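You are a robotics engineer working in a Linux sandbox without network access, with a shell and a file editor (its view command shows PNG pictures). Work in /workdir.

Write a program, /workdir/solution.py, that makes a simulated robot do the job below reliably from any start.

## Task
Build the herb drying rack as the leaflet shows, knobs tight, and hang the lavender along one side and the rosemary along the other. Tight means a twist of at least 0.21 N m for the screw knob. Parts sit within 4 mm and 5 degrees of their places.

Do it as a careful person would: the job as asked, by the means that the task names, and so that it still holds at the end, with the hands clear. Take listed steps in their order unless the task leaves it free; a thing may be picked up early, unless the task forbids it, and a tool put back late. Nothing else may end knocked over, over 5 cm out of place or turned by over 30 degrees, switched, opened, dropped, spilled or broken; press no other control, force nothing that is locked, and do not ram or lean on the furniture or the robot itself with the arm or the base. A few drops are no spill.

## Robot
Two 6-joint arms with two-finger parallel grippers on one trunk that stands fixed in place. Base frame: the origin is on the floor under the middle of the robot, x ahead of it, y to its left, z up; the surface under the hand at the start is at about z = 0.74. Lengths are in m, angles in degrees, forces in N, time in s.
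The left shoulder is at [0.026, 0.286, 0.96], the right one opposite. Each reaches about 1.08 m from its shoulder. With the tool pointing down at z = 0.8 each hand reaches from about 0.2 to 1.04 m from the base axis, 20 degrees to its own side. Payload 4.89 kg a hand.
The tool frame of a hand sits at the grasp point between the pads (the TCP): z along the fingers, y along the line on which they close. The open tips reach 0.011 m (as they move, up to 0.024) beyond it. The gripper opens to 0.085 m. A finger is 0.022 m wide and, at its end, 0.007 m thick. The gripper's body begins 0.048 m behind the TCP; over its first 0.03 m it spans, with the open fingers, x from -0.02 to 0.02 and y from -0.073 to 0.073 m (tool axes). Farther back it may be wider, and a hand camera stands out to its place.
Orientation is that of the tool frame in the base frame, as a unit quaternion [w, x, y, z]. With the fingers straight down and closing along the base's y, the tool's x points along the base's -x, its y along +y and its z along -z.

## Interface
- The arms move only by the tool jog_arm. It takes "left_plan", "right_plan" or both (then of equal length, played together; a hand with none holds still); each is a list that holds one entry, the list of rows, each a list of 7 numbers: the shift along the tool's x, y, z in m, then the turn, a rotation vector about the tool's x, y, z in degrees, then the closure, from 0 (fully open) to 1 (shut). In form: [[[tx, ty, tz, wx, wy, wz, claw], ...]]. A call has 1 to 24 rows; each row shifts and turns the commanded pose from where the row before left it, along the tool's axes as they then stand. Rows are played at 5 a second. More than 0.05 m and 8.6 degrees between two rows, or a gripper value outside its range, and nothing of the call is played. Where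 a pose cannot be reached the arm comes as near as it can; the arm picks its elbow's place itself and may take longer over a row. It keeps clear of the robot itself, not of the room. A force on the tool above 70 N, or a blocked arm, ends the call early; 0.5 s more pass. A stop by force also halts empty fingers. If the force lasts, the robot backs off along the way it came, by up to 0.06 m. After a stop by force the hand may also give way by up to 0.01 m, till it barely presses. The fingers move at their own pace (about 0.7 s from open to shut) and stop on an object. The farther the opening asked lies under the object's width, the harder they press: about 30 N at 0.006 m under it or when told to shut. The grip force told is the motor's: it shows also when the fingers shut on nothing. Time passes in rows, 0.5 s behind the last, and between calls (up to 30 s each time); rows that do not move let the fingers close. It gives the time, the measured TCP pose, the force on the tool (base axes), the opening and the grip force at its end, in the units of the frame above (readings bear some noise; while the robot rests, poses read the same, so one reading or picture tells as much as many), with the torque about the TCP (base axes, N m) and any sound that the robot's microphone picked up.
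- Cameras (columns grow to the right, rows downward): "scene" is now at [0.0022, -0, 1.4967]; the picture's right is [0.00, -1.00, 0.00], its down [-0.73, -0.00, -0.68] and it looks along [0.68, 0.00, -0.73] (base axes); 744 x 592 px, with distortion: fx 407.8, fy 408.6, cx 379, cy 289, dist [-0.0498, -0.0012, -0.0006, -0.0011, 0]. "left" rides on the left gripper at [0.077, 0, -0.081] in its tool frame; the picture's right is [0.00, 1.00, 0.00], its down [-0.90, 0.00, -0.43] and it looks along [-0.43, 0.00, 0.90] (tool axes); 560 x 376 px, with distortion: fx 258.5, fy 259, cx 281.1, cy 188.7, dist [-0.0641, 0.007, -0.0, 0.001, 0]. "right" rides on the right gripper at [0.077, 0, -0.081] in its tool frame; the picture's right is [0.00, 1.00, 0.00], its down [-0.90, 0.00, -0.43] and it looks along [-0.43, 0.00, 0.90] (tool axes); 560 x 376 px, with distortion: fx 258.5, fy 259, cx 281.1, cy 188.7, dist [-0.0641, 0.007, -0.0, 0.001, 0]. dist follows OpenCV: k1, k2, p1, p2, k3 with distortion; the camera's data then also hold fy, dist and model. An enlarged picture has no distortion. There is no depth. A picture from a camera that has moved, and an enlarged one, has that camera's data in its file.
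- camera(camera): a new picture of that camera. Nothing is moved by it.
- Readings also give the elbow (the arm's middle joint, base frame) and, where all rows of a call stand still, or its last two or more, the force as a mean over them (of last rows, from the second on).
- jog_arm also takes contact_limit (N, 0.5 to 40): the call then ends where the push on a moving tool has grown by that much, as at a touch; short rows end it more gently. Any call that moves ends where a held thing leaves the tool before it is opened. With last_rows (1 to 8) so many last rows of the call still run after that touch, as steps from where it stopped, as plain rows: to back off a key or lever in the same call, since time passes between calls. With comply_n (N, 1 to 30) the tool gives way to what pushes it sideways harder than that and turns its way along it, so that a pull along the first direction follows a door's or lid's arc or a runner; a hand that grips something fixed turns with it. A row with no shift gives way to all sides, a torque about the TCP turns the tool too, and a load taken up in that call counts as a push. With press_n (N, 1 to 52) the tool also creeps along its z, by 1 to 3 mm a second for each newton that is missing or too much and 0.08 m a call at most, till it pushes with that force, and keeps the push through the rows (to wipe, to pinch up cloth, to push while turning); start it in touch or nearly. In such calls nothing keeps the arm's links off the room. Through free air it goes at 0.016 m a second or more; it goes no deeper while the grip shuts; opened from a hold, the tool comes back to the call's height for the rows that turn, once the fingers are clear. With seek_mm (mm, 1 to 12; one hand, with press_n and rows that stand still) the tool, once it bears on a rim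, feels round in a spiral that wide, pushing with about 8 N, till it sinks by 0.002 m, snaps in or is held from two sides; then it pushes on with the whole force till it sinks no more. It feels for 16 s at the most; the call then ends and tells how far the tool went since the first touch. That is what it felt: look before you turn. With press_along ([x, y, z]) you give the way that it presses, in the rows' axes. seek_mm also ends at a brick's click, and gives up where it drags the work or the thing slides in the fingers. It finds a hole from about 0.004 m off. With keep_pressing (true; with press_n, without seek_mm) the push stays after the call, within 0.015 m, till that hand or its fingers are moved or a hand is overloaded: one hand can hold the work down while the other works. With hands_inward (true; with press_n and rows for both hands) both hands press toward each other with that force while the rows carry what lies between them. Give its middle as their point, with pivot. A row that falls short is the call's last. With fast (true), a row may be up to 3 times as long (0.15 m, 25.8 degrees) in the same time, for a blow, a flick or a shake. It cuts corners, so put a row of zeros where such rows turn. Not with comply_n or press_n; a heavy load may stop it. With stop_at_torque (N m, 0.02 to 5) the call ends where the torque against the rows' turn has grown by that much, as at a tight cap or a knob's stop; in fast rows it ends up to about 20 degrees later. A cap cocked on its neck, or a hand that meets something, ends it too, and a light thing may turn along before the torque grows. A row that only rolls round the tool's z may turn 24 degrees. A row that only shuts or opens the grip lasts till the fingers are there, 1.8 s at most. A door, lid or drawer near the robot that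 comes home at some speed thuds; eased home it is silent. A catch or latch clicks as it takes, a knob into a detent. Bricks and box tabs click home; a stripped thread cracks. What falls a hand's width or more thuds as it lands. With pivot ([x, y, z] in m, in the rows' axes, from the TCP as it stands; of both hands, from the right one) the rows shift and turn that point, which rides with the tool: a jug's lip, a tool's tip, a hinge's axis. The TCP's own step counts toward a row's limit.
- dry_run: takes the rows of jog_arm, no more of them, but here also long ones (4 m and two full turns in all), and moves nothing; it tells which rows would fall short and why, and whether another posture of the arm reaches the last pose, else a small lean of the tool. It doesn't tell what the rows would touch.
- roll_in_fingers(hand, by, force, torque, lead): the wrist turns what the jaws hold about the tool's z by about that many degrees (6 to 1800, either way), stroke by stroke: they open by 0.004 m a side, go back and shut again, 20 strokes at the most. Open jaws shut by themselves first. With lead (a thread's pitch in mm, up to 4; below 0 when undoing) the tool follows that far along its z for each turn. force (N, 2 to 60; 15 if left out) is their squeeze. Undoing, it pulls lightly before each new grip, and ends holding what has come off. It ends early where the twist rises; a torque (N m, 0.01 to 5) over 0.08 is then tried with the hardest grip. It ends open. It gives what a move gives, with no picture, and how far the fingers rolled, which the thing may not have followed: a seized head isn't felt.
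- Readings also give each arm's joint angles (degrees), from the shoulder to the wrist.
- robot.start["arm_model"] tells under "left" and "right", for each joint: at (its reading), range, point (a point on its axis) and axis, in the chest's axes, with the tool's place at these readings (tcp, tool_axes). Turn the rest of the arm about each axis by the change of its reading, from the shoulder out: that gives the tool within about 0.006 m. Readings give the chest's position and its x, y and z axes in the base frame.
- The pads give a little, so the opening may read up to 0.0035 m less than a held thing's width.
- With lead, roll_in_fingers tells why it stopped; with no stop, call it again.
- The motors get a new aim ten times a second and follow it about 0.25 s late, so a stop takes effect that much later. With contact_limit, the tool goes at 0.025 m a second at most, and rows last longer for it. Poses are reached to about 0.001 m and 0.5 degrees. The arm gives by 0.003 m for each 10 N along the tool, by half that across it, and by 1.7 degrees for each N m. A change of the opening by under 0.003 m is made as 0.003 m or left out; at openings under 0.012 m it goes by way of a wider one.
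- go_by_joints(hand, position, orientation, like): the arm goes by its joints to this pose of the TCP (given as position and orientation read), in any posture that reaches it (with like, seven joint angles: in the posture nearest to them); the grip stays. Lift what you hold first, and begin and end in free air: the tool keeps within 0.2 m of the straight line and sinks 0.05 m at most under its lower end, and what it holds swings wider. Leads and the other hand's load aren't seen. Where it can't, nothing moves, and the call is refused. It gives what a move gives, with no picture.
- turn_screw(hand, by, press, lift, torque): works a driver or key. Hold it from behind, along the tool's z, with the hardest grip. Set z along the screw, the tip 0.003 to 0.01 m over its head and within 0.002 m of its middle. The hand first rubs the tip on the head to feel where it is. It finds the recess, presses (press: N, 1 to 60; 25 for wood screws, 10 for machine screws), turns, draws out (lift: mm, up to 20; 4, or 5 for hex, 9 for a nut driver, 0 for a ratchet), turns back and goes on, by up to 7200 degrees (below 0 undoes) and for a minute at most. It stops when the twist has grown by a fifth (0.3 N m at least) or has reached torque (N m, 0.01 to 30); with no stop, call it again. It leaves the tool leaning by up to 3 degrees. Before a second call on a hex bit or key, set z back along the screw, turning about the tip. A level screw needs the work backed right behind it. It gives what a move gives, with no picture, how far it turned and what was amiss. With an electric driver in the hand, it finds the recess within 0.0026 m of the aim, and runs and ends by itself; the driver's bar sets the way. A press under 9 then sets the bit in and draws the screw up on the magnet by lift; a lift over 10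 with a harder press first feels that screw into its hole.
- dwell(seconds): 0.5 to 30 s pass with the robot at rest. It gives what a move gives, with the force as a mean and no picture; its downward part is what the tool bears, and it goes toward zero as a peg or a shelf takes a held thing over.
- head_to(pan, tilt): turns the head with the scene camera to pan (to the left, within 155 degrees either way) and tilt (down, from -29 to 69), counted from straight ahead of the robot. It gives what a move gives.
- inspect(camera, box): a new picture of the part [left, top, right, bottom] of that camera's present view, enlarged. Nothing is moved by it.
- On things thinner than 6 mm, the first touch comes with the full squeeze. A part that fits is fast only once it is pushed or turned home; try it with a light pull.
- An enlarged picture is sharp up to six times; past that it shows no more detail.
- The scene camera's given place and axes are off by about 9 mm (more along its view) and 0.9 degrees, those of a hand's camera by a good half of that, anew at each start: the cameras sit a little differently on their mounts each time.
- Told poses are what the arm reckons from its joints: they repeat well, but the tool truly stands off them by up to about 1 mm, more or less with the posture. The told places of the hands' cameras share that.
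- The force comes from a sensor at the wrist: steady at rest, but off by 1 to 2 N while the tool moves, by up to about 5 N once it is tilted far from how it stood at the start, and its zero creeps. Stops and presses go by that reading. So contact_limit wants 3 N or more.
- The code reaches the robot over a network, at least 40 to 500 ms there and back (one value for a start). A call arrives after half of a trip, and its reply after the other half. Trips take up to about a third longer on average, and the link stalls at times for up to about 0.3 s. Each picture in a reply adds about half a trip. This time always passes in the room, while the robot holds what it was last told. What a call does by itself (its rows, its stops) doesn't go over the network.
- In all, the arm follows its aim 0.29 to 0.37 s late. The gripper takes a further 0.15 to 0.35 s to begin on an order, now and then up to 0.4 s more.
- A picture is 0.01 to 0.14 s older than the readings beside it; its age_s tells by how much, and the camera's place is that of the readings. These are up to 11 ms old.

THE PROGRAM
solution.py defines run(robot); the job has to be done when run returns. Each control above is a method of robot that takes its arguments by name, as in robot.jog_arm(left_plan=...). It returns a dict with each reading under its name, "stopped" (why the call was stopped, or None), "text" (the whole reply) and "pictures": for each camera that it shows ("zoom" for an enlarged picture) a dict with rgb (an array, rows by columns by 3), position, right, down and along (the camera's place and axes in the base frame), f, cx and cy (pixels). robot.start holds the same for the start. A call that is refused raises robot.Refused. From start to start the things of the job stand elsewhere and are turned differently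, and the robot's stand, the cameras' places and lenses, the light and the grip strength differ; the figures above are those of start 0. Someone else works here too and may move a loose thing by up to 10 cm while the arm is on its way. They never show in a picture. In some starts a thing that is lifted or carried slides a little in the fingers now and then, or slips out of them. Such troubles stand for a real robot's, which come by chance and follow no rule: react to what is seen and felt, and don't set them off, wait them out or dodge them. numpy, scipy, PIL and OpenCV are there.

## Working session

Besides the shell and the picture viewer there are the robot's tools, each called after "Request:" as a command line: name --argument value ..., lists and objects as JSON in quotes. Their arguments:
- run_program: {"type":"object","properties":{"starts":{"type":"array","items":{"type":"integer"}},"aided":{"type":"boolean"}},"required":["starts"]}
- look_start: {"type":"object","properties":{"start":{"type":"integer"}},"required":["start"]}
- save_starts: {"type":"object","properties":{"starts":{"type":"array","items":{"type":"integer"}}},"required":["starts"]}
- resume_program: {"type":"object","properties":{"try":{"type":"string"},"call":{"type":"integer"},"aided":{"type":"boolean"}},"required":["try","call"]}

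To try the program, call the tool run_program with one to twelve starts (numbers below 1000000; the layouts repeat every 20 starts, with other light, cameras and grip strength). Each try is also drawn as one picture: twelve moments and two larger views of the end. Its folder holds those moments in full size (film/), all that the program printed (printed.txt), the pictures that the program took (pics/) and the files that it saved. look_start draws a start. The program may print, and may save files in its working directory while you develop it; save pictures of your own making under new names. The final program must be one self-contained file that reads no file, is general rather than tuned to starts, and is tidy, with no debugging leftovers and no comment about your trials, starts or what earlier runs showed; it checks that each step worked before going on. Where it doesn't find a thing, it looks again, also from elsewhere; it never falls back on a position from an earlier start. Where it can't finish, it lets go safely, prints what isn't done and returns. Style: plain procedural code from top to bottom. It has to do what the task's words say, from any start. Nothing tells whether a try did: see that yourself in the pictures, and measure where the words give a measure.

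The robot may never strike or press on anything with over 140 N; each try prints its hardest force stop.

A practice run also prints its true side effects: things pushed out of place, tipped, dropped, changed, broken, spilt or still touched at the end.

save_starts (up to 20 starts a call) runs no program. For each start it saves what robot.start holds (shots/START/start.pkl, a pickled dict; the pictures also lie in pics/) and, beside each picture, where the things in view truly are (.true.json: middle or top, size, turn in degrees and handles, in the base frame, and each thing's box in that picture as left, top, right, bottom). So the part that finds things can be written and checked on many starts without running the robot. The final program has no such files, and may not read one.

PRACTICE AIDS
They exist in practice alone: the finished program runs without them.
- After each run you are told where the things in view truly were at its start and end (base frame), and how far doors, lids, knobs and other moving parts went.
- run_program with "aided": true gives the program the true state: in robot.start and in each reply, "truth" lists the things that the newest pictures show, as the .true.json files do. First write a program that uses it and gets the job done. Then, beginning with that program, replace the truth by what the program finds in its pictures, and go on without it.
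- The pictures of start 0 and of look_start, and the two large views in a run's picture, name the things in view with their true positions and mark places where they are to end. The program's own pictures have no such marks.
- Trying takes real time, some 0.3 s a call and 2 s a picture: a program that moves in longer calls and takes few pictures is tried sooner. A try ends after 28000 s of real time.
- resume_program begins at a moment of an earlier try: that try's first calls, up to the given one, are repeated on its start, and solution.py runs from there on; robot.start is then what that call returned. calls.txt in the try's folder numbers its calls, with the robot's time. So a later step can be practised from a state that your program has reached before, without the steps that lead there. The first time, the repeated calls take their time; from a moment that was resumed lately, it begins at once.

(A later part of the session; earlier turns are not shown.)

```bash
cd /workdir && cat src/a_head.py src/b_motion.py
```

```text
"""Builds the herb drying rack and hangs the herbs on it.

The left hand builds the rack.  The right hand lifts each bunch by the lower end of its collar, and the left hand
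takes it over by the upper end and hangs it.  Parts are found by their colour, then measured by fitting their edges.
Lengths are in m and angles in degrees.  Heights of parts count from the part's own top unless a name says otherwise.
"""
import cv2
import numpy as np
from scipy.spatial.transform import Rotation

# The robot.
HANDS = ("left", "right")
OPEN = 0.085
UP = np.array([0.0, 0.0, 1.0])
SHOULDERS = {"left": np.array([0.06, 0.42, 0.96]), "right": np.array([0.06, -0.42, 0.96])}
WRIST, WRIST_REACH, RACK_REACH = 0.24, 0.905, 0.85
CAMERA_PLACE = np.array([0.077, 0.0, -0.0812])
CAMERA_AXES = np.array([[0.0, 1.0, 0.0], [-0.90226, 0.0, -0.4312], [-0.4312, 0.0, 0.90226]])
MOUNT_SPREADS = [0.004, 0.004, 0.004, 0.4, 0.4, 0.4]
# Balls that cover the gripper's body, the wrist and the camera: x, y, z in the tool's frame, and the radius.
HAND_BALLS = [(0, -0.036, -0.06, 0.028), (0, 0.036, -0.06, 0.028), (0, 0, -0.1, 0.043), (0, 0, -0.15, 0.045),
              (0, 0, -0.2, 0.055), (0, 0, -0.25, 0.07), (0.045, 0, -0.11, 0.035), (0.085, 0, -0.1, 0.035)]

# The table's rough height and the stretch of it that is searched, and the parts.
TABLE, TABLE_LOW, TABLE_HIGH = 0.74, (0.3, -0.65), (1.05, 0.8)
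TRAY_FLOOR, LEAFLET_BEHIND_TRAY, LEAFLET_HEIGHT = 0.004, 0.06, 0.27
BASE_SIZE = (0.310, 0.120, 0.030)
RECESS_AT, RECESS_DEPTH = 0.055, 0.004
SOCKET_AT, SOCKET_DEPTH = 0.126, 0.0235
DISH_SIZE = (0.100, 0.058, 0.018)
POST_SIDE, POST_LENGTH, STUD_LENGTH = 0.022, 0.186, 0.0235
RAIL_SIZE = (0.284, 0.058, 0.012)
SLOTS_AT, POCKET_AT, POCKET_DEPTH = (-0.0615, -0.0135, 0.0345, 0.0825), 0.016, 0.003
KNOB_RADIUS, KNOB_HEIGHT, KNOB_TORQUE = 0.0135, 0.021, 0.3
COLLAR_RADIUS, COLLAR_LENGTH, NECK_RADIUS, BUNCH_LENGTH = 0.0097, 0.018, 0.0043, 0.143
GENTLE_GRIP, COLLAR_HOLD = 0.015, 0.0095
HERBS = ("lavender", "rosemary")

# For each kind of part: the middle and the half sizes of its box, and how wide it is between the fingers.
EXTENTS = {"base": ((0, 0, -0.015), (0.155, 0.06, 0.015)), "dish": ((0, 0, -0.009), (0.05, 0.029, 0.009)),
           "post": ((0, 0, -0.081), (0.011, 0.011, 0.105)), "rail": ((0, 0, -0.006), (0.142, 0.029, 0.006)),
           "knob": ((0, 0, -0.0105), (0.014, 0.014, 0.0105)),
           **{herb: ((0, 0, -0.072), (0.016, 0.016, 0.072)) for herb in HERBS}}
WIDTHS = {"dish": 0.058, "post": 0.022, "rail": 0.058, "knob": 0.0275, "lavender": 0.0194, "rosemary": 0.0194}

# Colours as hue, width of hue, least strength and least brightness; the cell size of views from above.
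COLOURS = {"brown": (-38, 22, 0.12, 25), "wood": (-65, 16, 0.22, 45), "green": (-125, 34, 0.12, 0),
           "purple": (72, 28, 0.2, 0), "blue": (133, 30, 0.12, 0)}
CELL = 0.0025
# The least colour score with which a part counts as seen from close by.
LEAST_SCORES = {"base": 0.1, "dish": 0.26, "post": 0.2, "rail": 0.1, "knob": 0.36, "lavender": 0.26, "rosemary": 0.26}

# What is known while the program runs: the robot, its last reply, each hand's aim, the cameras' errors, the parts.
S = {}


class Trouble(Exception):
    """A step did not work out this time."""


class Missing(Exception):
    """A step cannot be done."""


# ---------------------------------------------------------------------------------------------------------- geometry
# A pose is a pair: a place and a matrix of axes.

def turn(vector):
    """The rotation by a rotation vector."""
    return cv2.Rodrigues(np.radians(np.asarray(vector, float)))[0]


def turn_between(a, b):
    """The rotation vector, in the axes a, that turns them into the axes b."""
    return Rotation.from_matrix(a.T @ b).as_rotvec(degrees=True)


def flat(x, y, z, yaw):
    return np.array([x, y, z]), turn([0, 0, yaw])


def down(yaw):
    """Tool axes with the fingers down; at yaw 0 they close along y and the camera is on the robot's side."""
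    return turn([0, 0, yaw]) @ np.diag([-1.0, 1.0, -1.0])


def yaw_of(axes):
    return np.degrees(np.arctan2(-axes[0, 1], axes[1, 1]))


def lean_of(axes):
    return np.degrees(np.arccos(min(1.0, abs(axes[2, 2]))))


def fold(angle, period, middle=0.0):
    return (angle - middle + period / 2) % period - period / 2 + middle


def at(pose, points):
    """Points given in a pose's own frame, seen from outside."""
    return np.asarray(points, float) @ pose[1].T + pose[0]


def within(pose, points):
    return (np.asarray(points, float) - pose[0]) @ pose[1]


def chain(a, b):
    return at(a, b[0]), a[1] @ b[1]


def inverse(pose):
    return -pose[0] @ pose[1], pose[1].T


def nudged(pose, change):
    """The pose shifted along and turned about its own axes."""
    return chain(pose, (change[:3], turn(change[3:6])))


def corners(middle, half):
    return np.asarray(middle) + np.array([[a, b, c] for a in (-1, 1) for b in (-1, 1) for c in (-1, 1)]) * half


def gap(a, b):
    """The level distance between two places."""
    return float(np.hypot(a[0] - b[0], a[1] - b[1]))


# ------------------------------------------------------------------------------------------------------------ motion

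def told_tool(hand):
    w, x, y, z = S["reply"][hand + "_orientation"]
    return np.array(S["reply"][hand + "_position"]), Rotation.from_quat([x, y, z, w]).as_matrix()


def tool(hand):
    """The tool's pose, made to agree with the pose of its camera in the newest picture."""
    place, axes = told_tool(hand)
    shift, twist = S["bias"][hand]
    return place + shift, twist @ axes


def opening(hand):
    return S["reply"][hand + "_grip_width"]


def tip_reach(width):
    """How far the finger tips reach beyond the tool's point at this opening."""
    return np.sqrt(0.0568 ** 2 - (width / 2 - 0.0055) ** 2) - 0.0324


def rows_through(hand, poses, step):
    """Rows from the hand's aim through the poses.  Turns about the vertical keep inside the wrist's range."""
    rows, (place, axes) = [], S["aim"][hand]
    for goal, goal_axes in poses:
        yaws = [fold(yaw_of(a), 360, -20) for a in (axes, goal_axes)]
        level = [turn([0, 0, -yaw]) @ a for yaw, a in zip(yaws, (axes, goal_axes))]
        tip, spin = turn_between(*level), yaws[1] - yaws[0]
        angle = np.hypot(np.linalg.norm(tip), spin)
        count = int(np.ceil(max(np.linalg.norm(goal - place) / step, angle / min(8.0, 400 * step), 1)))
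        first = place
        for share in np.arange(1, count + 1) / count:
            new = first + share * (goal - first), turn([0, 0, yaws[0] + share * spin]) @ level[0] @ turn(share * tip)
            rows.append([*((new[0] - place) @ axes), *turn_between(axes, new[1])])
            place, axes = new
    return rows


def play(plans, **options):
    """Plays rows of six numbers for one hand or both.  Tells whether they ran to their end."""
    count = max(len(rows) for rows in plans.values())
    for first in range(0, count, 24):
        part = {hand: (rows + [[0.0] * 6] * count)[first:min(count, first + 24)] for hand, rows in plans.items()}
        S["reply"] = S["robot"].jog_arm(**options, **{
            hand + "_plan": [[[float(v) for v in row] + [S["claw"][hand]] for row in rows]]
            for hand, rows in part.items()})
        for hand, rows in part.items():
            aim = S["aim"][hand]
            for row in rows:
                aim = nudged(aim, np.array(row))
            error = np.r_[within(aim, tool(hand)[0]), turn_between(aim[1], tool(hand)[1])]
            lost = S["reply"]["stopped"] or "press_n" in options
            S["aim"][hand] = tool(hand) if lost else nudged(aim, 0.25 * error * (np.abs(rows).max() > 0))
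            log_move(hand, options)  #DBG
        if S["reply"]["stopped"]:
            return False
    return True


def set_opening(hand, width):
    S["claw"][hand] = float(np.clip(1 - width / OPEN, 0, 1))


def move(hand, *poses, width=None, step=0.045):
    """Goes through the poses in free air."""
    if width is not None:
        set_opening(hand, width)
    if not play({hand: rows_through(hand, poses, step) + [[0.0] * 6]}):
        raise Trouble(f"the {hand} hand was stopped: {S['reply']['stopped']}")
    if np.linalg.norm(tool(hand)[0] - poses[-1][0]) > 0.006:
        raise Trouble(f"the {hand} hand fell short of its goal")


def feel(hand, *poses, limit=4.0, step=0.005):
    """Goes slowly through the poses.  Tells whether it met something on the way."""
    return not play({hand: rows_through(hand, poses, step)}, contact_limit=limit)


def grip(hand, width):
    set_opening(hand, width)
    play({hand: [[0.0] * 6]})
    return opening(hand)


def raised(pose, by):
    return pose[0] + by * UP, pose[1]


def drawn_back(pose, by):
    return pose[0] - by * pose[1][:, 2], pose[1]


def at_height(pose, z):
    return np.array([pose[0][0], pose[0][1], z]), pose[1]


def reachable(hand, pose):
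    return np.linalg.norm(pose[0] - WRIST * pose[1][:, 2] - SHOULDERS[hand]) < WRIST_REACH


def leaned(hand, pose):
    """The pose, leaned outward as far as the arm needs in order to reach it."""
    out = (pose[0] - SHOULDERS[hand]) * [1, 1, 0]
    for angle in range(40):
        axes = turn(angle * np.cross(out, UP) / np.linalg.norm(out)) @ pose[1]
        if reachable(hand, (pose[0], axes)):
            return pose[0], axes
    raise Trouble(f"a place is out of the {hand} arm's reach")


def clearance(pose, width):
    """How far a hand at this pose stays from the leaflet, from the rack and from the space under the rack."""
    balls = np.array(HAND_BALLS + [(0, s * (width / 2 + out), z, radius) for s in (-1, 1) for out, z, radius in (
        (0.002, tip_reach(width) - 0.011, 0.01), (0.012, -0.025, 0.016))])
    places, (tray, half) = at(pose, balls[:, :3]), S["tray"]
    room = [np.maximum(half[0] + LEAFLET_BEHIND_TRAY - within(tray, places)[:, 0],
                       places[:, 2] - S["table"] - LEAFLET_HEIGHT)]
    for kind, part in [(kind, part) for (kind, _), part in S["placed"].items()] + [("base", S["base"])] * bool(S["base"]):
        middle, half = EXTENTS[kind]
        local = within(part, places) - middle
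        room.append(np.linalg.norm(np.maximum(np.c_[np.abs(local[:, :2]), local[:, 2]] - half, 0), axis=1))
    return (np.array(room) - balls[:, 3]).min()


def travel(hand, goal, height, width=None):
    """Goes up, across at no less than the height over the table, and down to the goal."""
    z = S["table"] + height
    poses = [at_height(pose, z) for pose in (S["aim"][hand], goal) if pose[0][2] < z - 0.002]
    move(hand, *[leaned(hand, pose) for pose in poses + [goal]], width=width)


def park(*hands):
    """Takes the hands up and aside, out of the scene camera's view."""
    plans = {}
    for hand in hands:
        goal = np.array([0.4, 0.5 * np.sign(SHOULDERS[hand][1]), S["table"] + 0.41]), down(0)
        start = at_height(S["aim"][hand], max(S["aim"][hand][0][2], S["table"] + 0.3))
        plans[hand] = rows_through(hand, [leaned(hand, start), goal], 0.045) + [[0.0] * 6]
    play(plans)
```

```bash
cd /workdir && cat src/c_vision.py
```

```text
# ---------------------------------------------------------------------------------------------------------- pictures

def look(camera, points=None):
    """An undistorted picture, enlarged so that it just shows the points."""
    lens = S["lens"][camera]
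    height, width = lens["rgb"].shape[:2]
    box = np.array([0, 0, width, height])
    if points is not None:
        told = S["scene"] if camera == "scene" else chain(tool(camera), (CAMERA_PLACE, CAMERA_AXES.T))
        seen = within(nudged(told, S["error"][camera]), np.reshape(points, (-1, 3)))
        xy = np.clip(seen[:, :2] / np.maximum(seen[:, 2:], 0.02), -1.3, 1.3)
        uv = xy * (1 + lens["dist"][0] * (xy ** 2).sum(1, keepdims=True)) * lens["f"] + [lens["cx"], lens["cy"]]
        size = box[2:] * np.clip(((np.ptp(uv, axis=0) + 8) / box[2:]).max(), 1 / 6, 1)
        corner = np.clip((uv.min(0) + uv.max(0) - size) / 2, 0, box[2:] - size)
        box = np.r_[corner, corner + size]
    shot = S["robot"].inspect(camera=camera, box=[int(round(v)) for v in box])["pictures"]["zoom"]
    u, _, vt = np.linalg.svd(np.array([shot["right"], shot["down"], shot["along"]]).T)
    pic = {"camera": camera, "told": (np.array(shot["position"]), u @ vt), "rgb": shot["rgb"], "f": shot["f"],
           "middle": np.array([shot["cx"], shot["cy"]])}
    pic["pose"] = nudged(pic["told"], S["error"][camera])
    if camera == "scene":
        S["scene"] = pic["told"]
    else:
        pic["tool"] = chain(pic["told"], inverse((CAMERA_PLACE, CAMERA_AXES.T)))
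        pic["opening"] = opening(camera)
        place, axes = told_tool(camera)
        S["bias"][camera] = pic["tool"][0] - place, pic["tool"][1] @ axes.T
    log_pic(pic)  #DBG
    return pic


def project(pic, points, pose=None):
    seen = within(pose or pic["pose"], points)
    return seen[..., :2] / np.maximum(seen[..., 2:], 1e-3) * pic["f"] + pic["middle"]


def sample(image, uv):
    uv = uv.astype(np.float32)
    return cv2.remap(image, uv[..., 0], uv[..., 1], cv2.INTER_LINEAR, borderMode=cv2.BORDER_REPLICATE)


def in_view(pic, points, past_fingers=True):
    """Which of the points lie in the picture and are not hidden by the camera's own gripper."""
    uv = project(pic, points)
    seen = ((uv > 3) & (uv < np.array(pic["rgb"].shape[1::-1]) - 4)).all(-1)
    if "tool" in pic and past_fingers:
        eye, local = within(pic["tool"], pic["pose"][0]), within(pic["tool"], points)
        half, tip = pic["opening"] / 2, tip_reach(pic["opening"])
        for x in (0.018, 0.011, 0.0, -0.011):
            share = (eye[0] - x) / np.maximum(eye[0] - local[..., 0], 1e-6)
            y = np.abs(eye[1] + share * (local[..., 1] - eye[1])) - half
            back = tip - eye[2] - share * (local[..., 2] - eye[2])
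            finger = (x < 0.012) & (back > -0.001) & (y > 0.0005) & (y < 0.009 + 0.4 * back)
            linkage = (back > 0.033) & (y > -0.002 - 0.5 * (back - 0.033)) & (y < 0.06)
            seen &= ~((share < 1) & (finger | linkage))
    return seen


# ------------------------------------------------------------------------------------------------------ edge fitting
# An outline is an array of short strokes, each a pair of points on an edge of the part.

def line(a, b, count, trim=0.1):
    a, b = np.array(a, float), np.array(b, float)
    points = a + (b - a) * np.linspace(trim, 1 - trim, count)[:, None]
    return np.stack([points, points + (b - a) / np.linalg.norm(b - a) * 1e-4], 1)


def ring(middle, radius, count, first=0.0, last=360.0):
    angles = np.radians(first + (last - first) * (np.arange(count)[:, None] + 0.5) / count + [0, 0.5])
    return middle + radius * np.stack([np.cos(angles), np.sin(angles), 0 * angles], -1)


def frame(middle, half_x, half_y, count_x, count_y, trim=0.1):
    ends = middle + np.array([[-1, -1, 0], [1, -1, 0], [1, 1, 0], [-1, 1, 0], [-1, -1, 0]]) * [half_x, half_y, 0]
    return np.concatenate([line(ends[k], ends[k + 1], (count_x, count_y)[k % 2], trim) for k in range(4)])


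def flanks(eye, radius, top, bottom, count):
    """The two lines where an upright cylinder turns out of sight."""
    away = np.arctan2(eye[1], eye[0])
    spread = np.arccos(min(1.0, radius / max(np.hypot(eye[0], eye[1]), 1e-6)))
    feet = [radius * np.array([np.cos(away + s * spread), np.sin(away + s * spread), 0]) for s in (-1, 1)]
    return np.concatenate([line(foot + top * UP, foot + bottom * UP, count) for foot in feet])


def edge_offsets(pic, strokes, reach):
    """For each stroke in the picture: its normal, the way to the likeliest edge along it, and that edge's strength."""
    if "smooth" not in pic:
        pic["smooth"] = cv2.GaussianBlur(12 * np.sqrt(pic["rgb"].astype(np.float32) + 4), (0, 0), 0.9)
    along = strokes[:, 1] - strokes[:, 0]
    along /= np.linalg.norm(along, axis=1, keepdims=True) + 1e-12
    normal = along[:, ::-1] * [-1, 1]
    steps = np.arange(-np.ceil(reach) - 1.5, np.ceil(reach) + 1.6, 0.5)
    across = strokes[:, :1] + normal[:, None] * steps[:, None]
    profile = np.mean([sample(pic["smooth"], across + k * along[:, None]) for k in (-3, -1, 1, 3)], 0)
    slope = np.linalg.norm(profile[:, 2:] - profile[:, :-2], axis=2)
    peaks = (slope[:, 1:-1] >= slope[:, 2:]) & (slope[:, 1:-1] > slope[:, :-2])
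    merit = peaks * np.sqrt(slope[:, 1:-1]) * np.exp(-0.5 * (steps[2:-2] / reach) ** 2)
    best, rows = merit.argmax(1) + 1, np.arange(len(slope))
    a, b, c = (slope[rows, best + k] for k in (-1, 0, 1))
    offset = steps[best + 1] + 0.25 * (a - c) / np.minimum(a - 2 * b + c, -1e-6)
    return normal, offset, b * (merit.max(1) > 0)


def fit_edges(pics, model, spreads, reach, past_fingers=True):
    """Finds the numbers, each expected within its spread of zero, that lay a model's outlines on the pictures' edges.

    model(numbers) gives for each picture the outline and the camera's pose.  The edges are first sought as far away as
    reach.  Gives the numbers, the share of the visible strokes that lie on an edge, and the share that is visible.
    """
    spreads = np.array(spreads, float)
    numbers = np.zeros(len(spreads))

    def strokes(values):
        return [project(pic, outline, pose) for pic, (outline, pose) in zip(pics, model(values))]

    scales = [pic["f"] / np.median(np.linalg.norm(outline[:, 0] - pose[0], axis=1))
              for pic, (outline, pose) in zip(pics, model(numbers))]
    for span in np.geomspace(max(reach, 0.001), 0.0005, 6):
        found = []
        for pic, (outline, pose), uv, scale in zip(pics, model(numbers), strokes(numbers), scales):
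            pixels = max(2.0, span * scale)
            normal, offset, strength = edge_offsets(pic, uv, pixels)
            seen = in_view({**pic, "pose": pose}, outline[:, 0], past_fingers)
            found.append((uv[:, 0] + normal * offset[:, None], normal, seen, seen & (strength > 1.6),
                          np.full(len(uv), pixels), np.full(len(uv), 0.4 + 0.00015 * scale)))
        edge, normal, seen, usable, pixels, noise = (np.concatenate(part) for part in zip(*found))

        def misses(values):
            return ((np.concatenate(strokes(values))[:, 0] - edge) * normal).sum(1)

        miss = misses(numbers)
        slopes = np.stack([misses(numbers + 1e-3 * step) - miss for step in np.diag(spreads)], 1) * 1e3
        change = np.zeros(len(spreads))
        for narrowing in (1.5, 2.5, 3.5, 4.5):
            weight = usable / (1 + ((miss + slopes @ change) / np.maximum(noise, pixels / narrowing)) ** 2) ** 2
            weight *= min(1.0, 40 / max(usable.sum(), 1)) / noise ** 2
            change = -np.linalg.solve(slopes.T @ (slopes * weight[:, None]) + np.eye(len(spreads)),
                                      slopes.T @ (weight * miss) + numbers / spreads)
        numbers = numbers + change * spreads
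    on_edge = usable & (np.abs(misses(numbers)) < 1.6 * noise)
    log_fit(pics, strokes(numbers), on_edge, seen)  #DBG
    return numbers, on_edge.sum() / max(seen.sum(), 12), seen.mean()


def fit_part(pics, outline, pose, spreads, reach):
    """Refines a part's pose.  outline(eye) is the part's outline as seen from a place in its own frame."""
    outlines = [outline(within(pose, pic["pose"][0])) for pic in pics]
    change, support, shown = fit_edges(
        pics, lambda v: [(at(nudged(pose, v), o), pic["pose"]) for o, pic in zip(outlines, pics)], spreads, reach)
    return nudged(pose, change), support


def fit_from(starts, pics, outline, spreads, reach, enough=0.9):
    """The best fit from several poses to start with."""
    best = None, -1.0
    for start in starts:
        best = max(best, fit_part(pics, outline, start, spreads, reach), key=lambda fit: fit[1])
        if best[1] >= enough:
            break
    polished = fit_part(pics, outline, best[0], spreads, 0.0015)
    if polished[1] > best[1] - 0.03:
        best = polished
    log(f"FIT {[p['n'] for p in pics]} {outline.__name__} sup={best[1]:.2f} at={(best[0][0] * 1e3).round(1)} yaw={yaw_of(best[0][1]):.2f} d={(1e3 * within(starts[0], best[0][0])).round(1)} {turn_between(starts[0][1], best[0][1]).round(1)}")  #DBG
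    return best


def around(pose, *steps):
    """The pose nudged by all combinations of the steps, given for each of its six freedoms; the least nudge first."""
    changes = np.stack(np.meshgrid(*steps, *[[0]] * (6 - len(steps))), -1).reshape(-1, 6)
    order = np.linalg.norm(changes * [1, 1, 1, 0.001, 0.001, 0.001], axis=1).argsort()
    return [nudged(pose, change) for change in changes[order]]


def lying(shift, spin):
    """Spreads for a part that rests flat at a known height."""
    return [shift, shift, 0.0003, 0.05, 0.05, spin]


# ---------------------------------------------------------------------------------------------- outlines of the parts

def pad_outline(width):
    half, tip, strokes = width / 2, tip_reach(width), []
    slant = np.array([0.066, tip + 0.081]) / np.hypot(0.066, tip + 0.081)
    crest_x, crest_z = 0.006 + 0.005 * slant[1], tip - 0.005 + 0.005 * slant[0]
    for inner, rubber, outer in np.outer((-1, 1), half + np.array([0, 0.0015, 0.0065])):
        strokes += [line((-0.006, inner, tip), (0.006, inner, tip), 10),
                    line((-0.011, inner, tip - 0.005), (-0.011, inner, tip - 0.022), 10),
                    line((0.011, outer, tip - 0.005), (0.011, outer, tip - 0.0375), 10),
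                    line((0.011, rubber, tip - 0.005), (0.011, rubber, tip - 0.0375), 8),
                    line((crest_x, inner, crest_z), (crest_x, outer, crest_z), 8, 0.2),
                    line((0.011, rubber, tip - 0.0375), (0.011, outer, tip - 0.0375), 5, 0.2)]
    return np.concatenate(strokes)


def box_outline(eye, size, top, foot, rounding, counts):
    """For each side of a box its foot where the side faces the eye, and else its top."""
    half, strokes = np.array(size) / 2, []
    for axis, side in ((0, -1), (0, 1), (1, -1), (1, 1)):
        out, along = side * np.eye(3)[axis], np.eye(3)[1 - axis] * (half[1 - axis] - rounding)
        middle = out * half[axis] + UP * (foot if eye @ out - half[axis] > 0.02 * eye[2] else top)
        strokes.append(line(middle - along, middle + along, counts[axis], 0.03))
    return np.concatenate(strokes)


def base_outline(eye):
    """The sides, and the sockets and recesses that are still empty."""
    strokes = [box_outline(eye, BASE_SIZE, 0.0, -BASE_SIZE[2], 0.002, (16, 24))]
    for side in (-1, 1):
        if ("post", side) not in S["placed"]:
            strokes.append(frame((side * SOCKET_AT, 0, 0), 0.0113, 0.0113, 5, 5, 0.15))
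        if ("dish", side) not in S["placed"]:
            strokes.append(frame((side * RECESS_AT, 0, 0), 0.0513, 0.0303, 8, 5))
    return np.concatenate(strokes)


def dish_outline(eye):
    return box_outline(eye, DISH_SIZE, -0.0004, 0.004 - DISH_SIZE[2], 0.007, (12, 16))


def post_outline(eye):
    """The top and the two long edges that bound the shaft; the origin is the middle of the wooden top."""
    half = POST_SIDE / 2
    feet = np.array([[-1, -1, 0], [1, -1, 0], [1, 1, 0], [-1, 1, 0]]) * (half - 0.0002)
    bearing = fold(np.degrees(np.arctan2(feet[:, 1] - eye[1], feet[:, 0] - eye[0])), 360,
                   np.degrees(np.arctan2(-eye[1], -eye[0])))
    strokes = [frame((0, 0, -0.0003), half - 0.0002, half - 0.0002, 6, 6, 0.15), stud_outline(eye)]
    if np.hypot(eye[0], eye[1]) > 0.03:
        strokes += [line(foot, foot - 0.15 * UP, 12, 0.03) for foot in feet[[bearing.argmin(), bearing.argmax()]]]
    return np.concatenate(strokes)


def stud_outline(eye):
    """The tip, and the flanks down to where the rail begins; the origin is that of the post."""
    away = np.degrees(np.arctan2(eye[1], eye[0]))
    return np.concatenate([ring(STUD_LENGTH * UP, 0.002, 6, away + 135, away + 225),
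                           ring(STUD_LENGTH * UP, 0.002, 4, away - 60, away + 60),
                           flanks(eye, 0.003, STUD_LENGTH - 0.001, RAIL_SIZE[2] + 0.001, 6)])


def held_post_outline(eye):
    """The whole post, with the lower edge of the face that is turned to the eye."""
    half = POST_SIDE / 2
    out = np.array([np.sign(eye[0]), 0, 0])
    foot = half * out - (POST_LENGTH - 0.0012) * UP
    return np.concatenate([post_outline(eye), line(foot - [0, 0.008, 0], foot + [0, 0.008, 0], 12)])


def rail_outline(eye):
    length, half = RAIL_SIZE[0] / 2, RAIL_SIZE[1] / 2
    strokes = []
    for s in (-1, 1):
        stops = sorted([-length, length] + [s * x + t for x in SLOTS_AT for t in (-0.006, 0.006)])
        strokes += [line((s * length, -half, 0), (s * length, half, 0), 8), ring((s * SOCKET_AT, 0, 0), 0.00375, 12)]
        strokes += [line((a, s * half, 0), (b, s * half, 0), 6) for a, b in zip(stops[::2], stops[1::2])]
        for x in s * np.array(SLOTS_AT):
            strokes += [line((x - 0.011, s * 0.005, 0), (x + 0.011, s * 0.005, 0), 4, 0.15),
                        line((x - 0.006, s * 0.0096, -POCKET_DEPTH), (x + 0.006, s * 0.0096, -POCKET_DEPTH), 2, 0.3)]
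            for t in (-1, 1):
                strokes += [line((x + t * 0.011, s * 0.005, 0), (x + t * 0.011, s * 0.027, 0), 3, 0.2),
                            line((x + t * 0.006, s * 0.0096, -POCKET_DEPTH),
                                 (x + t * 0.006, s * 0.027, -POCKET_DEPTH), 3, 0.2)]
    return np.concatenate(strokes)


def rail_end_outline(side):
    """An outline of just one end of the rail, with the hole for the stud."""
    def outline(eye):
        ends = frame((side * (RAIL_SIZE[0] / 2 - 0.022), 0, 0), 0.022, RAIL_SIZE[1] / 2, 12, 12, 0.04)
        return np.concatenate([ends[side * ends[:, 0, 0] > RAIL_SIZE[0] / 2 - 0.043],
                               ring((side * SOCKET_AT, 0, 0), 0.00375, 8)])
    return outline


def knob_outline(eye):
    """The far half of the shoulder, the flanks and the near half of the foot."""
    away = np.degrees(np.arctan2(eye[1], eye[0]))
    spread = np.degrees(np.arccos(min(1.0, KNOB_RADIUS / max(np.hypot(eye[0], eye[1]), 1e-6))))
    strokes = [ring(-0.0032 * UP, KNOB_RADIUS, 24, away + spread, away + 360 - spread)]
    if spread > 30:
        strokes += [ring(-0.018 * UP, KNOB_RADIUS, 14, away - spread, away + spread),
                    flanks(eye, KNOB_RADIUS, -0.0032, -0.018, 4)]
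    return np.concatenate(strokes)


def collar_outline(eye):
    """The collar's upper half; the origin is the middle of the collar's end, and the herbs lie along -z."""
    away = np.degrees(np.arctan2(eye[1], eye[0]))
    strokes = [ring(0 * UP, COLLAR_RADIUS - 0.0002, 12, away - 75, away + 75)]
    if eye[2] > 0:
        strokes.append(ring(0 * UP, COLLAR_RADIUS - 0.0002, 16, away + 90, away + 270))
    if np.hypot(eye[0], eye[1]) > 0.03:
        strokes.append(flanks(eye, COLLAR_RADIUS, 0, -COLLAR_LENGTH * 0.6, 6))
    return np.concatenate(strokes)


def bunch_outline(eye):
    """The collar and the neck."""
    away, end = np.degrees(np.arctan2(eye[1], eye[0])), -COLLAR_LENGTH
    strokes = [collar_outline(eye), ring(end * UP, COLLAR_RADIUS - 0.0003, 12, away - 75, away + 75),
               flanks(eye, NECK_RADIUS, end - 0.014, end - 0.03, 8)]
    if eye[2] < end:
        strokes += [ring(end * UP, COLLAR_RADIUS - 0.0003, 5, away + a, away + a + 45) for a in (100, 215)]
    return np.concatenate(strokes)
```

```bash
cd /workdir && cat src/d_finding.py
```

```text
# ---------------------------------------------------------------------------------------------------- finding by colour

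def chroma(rgb):
    """Each pixel's tint as a complex number: how much redder, and how much bluer, than green it is."""
    logs = np.log(cv2.GaussianBlur(rgb.astype(np.float32), (0, 0), 0.8) + 6)
    return logs[..., 0] - logs[..., 1] + 1j * (logs[..., 2] - logs[..., 1])


def grey_point(rgb):
    tint = chroma(rgb)[rgb.max(2) > 60]
    tint = tint[np.abs(tint) < 0.22]
    return np.median(tint.real) + 1j * np.median(tint.imag)


def colour_map(pic, name):
    """How well each pixel matches a colour, from 0 to 1."""
    if name not in pic:
        tint, light = chroma(pic["rgb"]) - S["grey"][pic["camera"]], pic["rgb"].max(2).astype(float)
        if name == "pale":
            match = np.clip((0.22 - np.abs(tint)) / 0.08, 0, 1) * np.clip((light - 40) / 20, 0, 1)
        else:
            hue, width, least, darkest = COLOURS[name]
            match = np.clip(2 - 2 * np.abs(fold(np.angle(tint, deg=True) - hue, 360)) / width, 0, 1)
            match *= np.clip((np.abs(tint) - least) / 0.08, 0, 1) * np.clip((light - darkest) / 15, 0, 1)
        pic[name] = match.astype(np.float32)
    return pic[name]


def plan_grid(low, high):
    return np.stack(np.meshgrid(*(np.arange(a, b, CELL) for a, b in zip(low[:2], high[:2])), indexing="ij"), -1)


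def plan_view(pic, colour, grid, z):
    """The colour as seen from straight above, for what lies at the height z.

    What is out of view, or hidden by parts that are in their places, counts a half.
    """
    points = np.dstack([grid, np.full(grid.shape[:2], z)])
    blur = 0.4 * CELL * pic["f"] / max(pic["pose"][0][2] - z, 0.05)
    if colour == "edge":
        logs = cv2.GaussianBlur(np.log(pic["rgb"].max(2).astype(np.float32) + 10), (0, 0), blur + 0.6)
        slope = np.hypot(*np.gradient(sample(logs, project(pic, points))))
        view = np.clip(cv2.dilate(slope, np.ones((3, 3))) / 0.02 - 1, 0, 1)
    else:
        view = sample(cv2.GaussianBlur(colour_map(pic, colour), (0, 0), blur), project(pic, points))
    rack = np.zeros(pic["rgb"].shape[:2], np.uint8)
    for (kind, _), pose in S["placed"].items():
        hull = project(pic, at(pose, corners(*EXTENTS[kind]))).clip(-5000, 5000).astype(np.int32)
        cv2.fillConvexPoly(rack, cv2.convexHull(hull), 1)
    return np.where(in_view(pic, points) & (sample(rack, project(pic, points)) == 0), view, 0.5).astype(np.float32)


def patch(half_x, half_y, x=0.0, y=0.0):
    cells = plan_grid((-half_x, -half_y), (half_x, half_y)).reshape(-1, 2)
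    return cells - cells.mean(0) + [x, y]


def sides(half_x, half_y, width):
    """Four strips around a rectangle."""
    return [strip for s in (-1, 1) for strip in (patch(half_x, width / 2, 0, s * (half_y + width / 2)),
                                                 patch(width / 2, half_y, s * (half_x + width / 2), 0))]


def pattern(kind):
    """A part's looks as layers of (colour, height over its support, whether it is there, points), and yaws to try."""
    if kind in ("base", "rail"):
        colour, (x, y, z) = ("brown", np.array(BASE_SIZE) / 2) if kind == "base" else ("wood", np.array(RAIL_SIZE) / 2)
        return ([(colour, z, True, patch(x / 2, y, s * x / 2)) for s in (-1, 1)]
                + [(colour, z, False, strip) for strip in sides(x + z / 2, y + z / 2, 0.012)]), range(0, 180, 4)
    if kind == "dish":
        return ([("pale", 0.012, True, patch(0.046, 0.025))]
                + [("pale", 0.012, False, strip) for strip in sides(0.053, 0.033, 0.007)]), range(0, 180, 6)
    if kind == "dish on grey":
        return ([("pale", 0.012, True, patch(0.046, 0.025))]
                + [("edge", 0.016, True, strip) for strip in sides(0.048, 0.027, 0.003)]
                + [("edge", 0.012, False, np.concatenate(sides(0.066, 0.045, 0.007)))]), range(0, 180, 6)
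    if kind == "knob":
        return ([("brown", 0.012, True, patch(0.008, 0.008)), ("wood", 0.012, False, patch(0.016, 0.016))]
                + [("brown", 0.012, False, strip) for strip in sides(0.019, 0.019, 0.007)]), [0]
    if kind == "post":
        return ([("wood", z, True, patch(0.008, 0.008)) for z in (0.01, 0.07, 0.13, 0.183)]
                + [("wood", z, False, np.concatenate(sides(h, h, 0.007))) for z, h in ((0, 0.02), (0.186, 0.014))]), [0]
    head, other = ("purple", "green") if kind == "lavender" else ("green", "purple")
    return ([("wood", 0.01, True, patch(0.008, 0.003, 0.009, s * 0.005)) for s in (-1, 1)]
            + [("wood", 0.01, False, patch(0.004, 0.008, -0.008)), ("green", 0.01, False, patch(0.005, 0.003, -0.011)),
               ("pale", 0.011, False, patch(0.008, 0.002, 0.03)), ("pale", 0.012, False, patch(0.03, 0.003, 0.07)),
               ("wood", 0.01, False, np.concatenate([patch(0.012, 0.003, 0.034, s * 0.01) for s in (-1, 1)])),
               (head, 0.014, True, patch(0.014, 0.008, 0.112)),
               (other, 0.014, False, patch(0.014, 0.008, 0.112))]), range(0, 360, 4)


def search(pic, kind, low, high, floor):
    """The places between low and high where the picture shows such a part, as (score, x, y, yaw), the best first."""
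    layers, yaws = pattern(kind)
    size = int(max(np.linalg.norm(points, axis=1).max() for *_, points in layers) / CELL) + 2
    grid = plan_grid(np.array(low[:2]) - size * CELL, np.array(high[:2]) + size * CELL)
    views = {(colour, z): plan_view(pic, colour, grid, floor + z) for colour, z, *_ in layers}
    best, best_yaw = np.zeros(grid.shape[:2]), np.zeros(grid.shape[:2])
    for yaw in yaws:
        score = 1.0
        for colour, z, there, points in layers:
            cells = np.rint(points @ turn([0, 0, yaw])[:2, :2].T / CELL).astype(int)
            first = np.minimum(cells.min(0), 0)
            kernel = np.zeros(np.maximum(cells.max(0), 0) - first + 1, np.float32)
            np.add.at(kernel, tuple((cells - first).T), 1 / len(points))
            share = cv2.filter2D(views[colour, z], -1, kernel, anchor=(int(-first[1]), int(-first[0])))
            score = score * (share if there else 1 - share)
        best_yaw[score > best] = yaw
        best = np.maximum(best, score)
    best, best_yaw, grid = (a[size:-size, size:-size] for a in (best, best_yaw, grid))
    found, apart = [], {"base": 0.1, "rail": 0.1, "dish": 0.05, "dish on grey": 0.05, "post": 0.05}.get(kind, 0.024)
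    while best.max() > 0.1 and len(found) < 10:
        cell = np.unravel_index(best.argmax(), best.shape)
        found.append((best[cell], *grid[cell], best_yaw[cell]))
        best[np.linalg.norm(grid - grid[cell], axis=2) < apart] = 0
    return found
```

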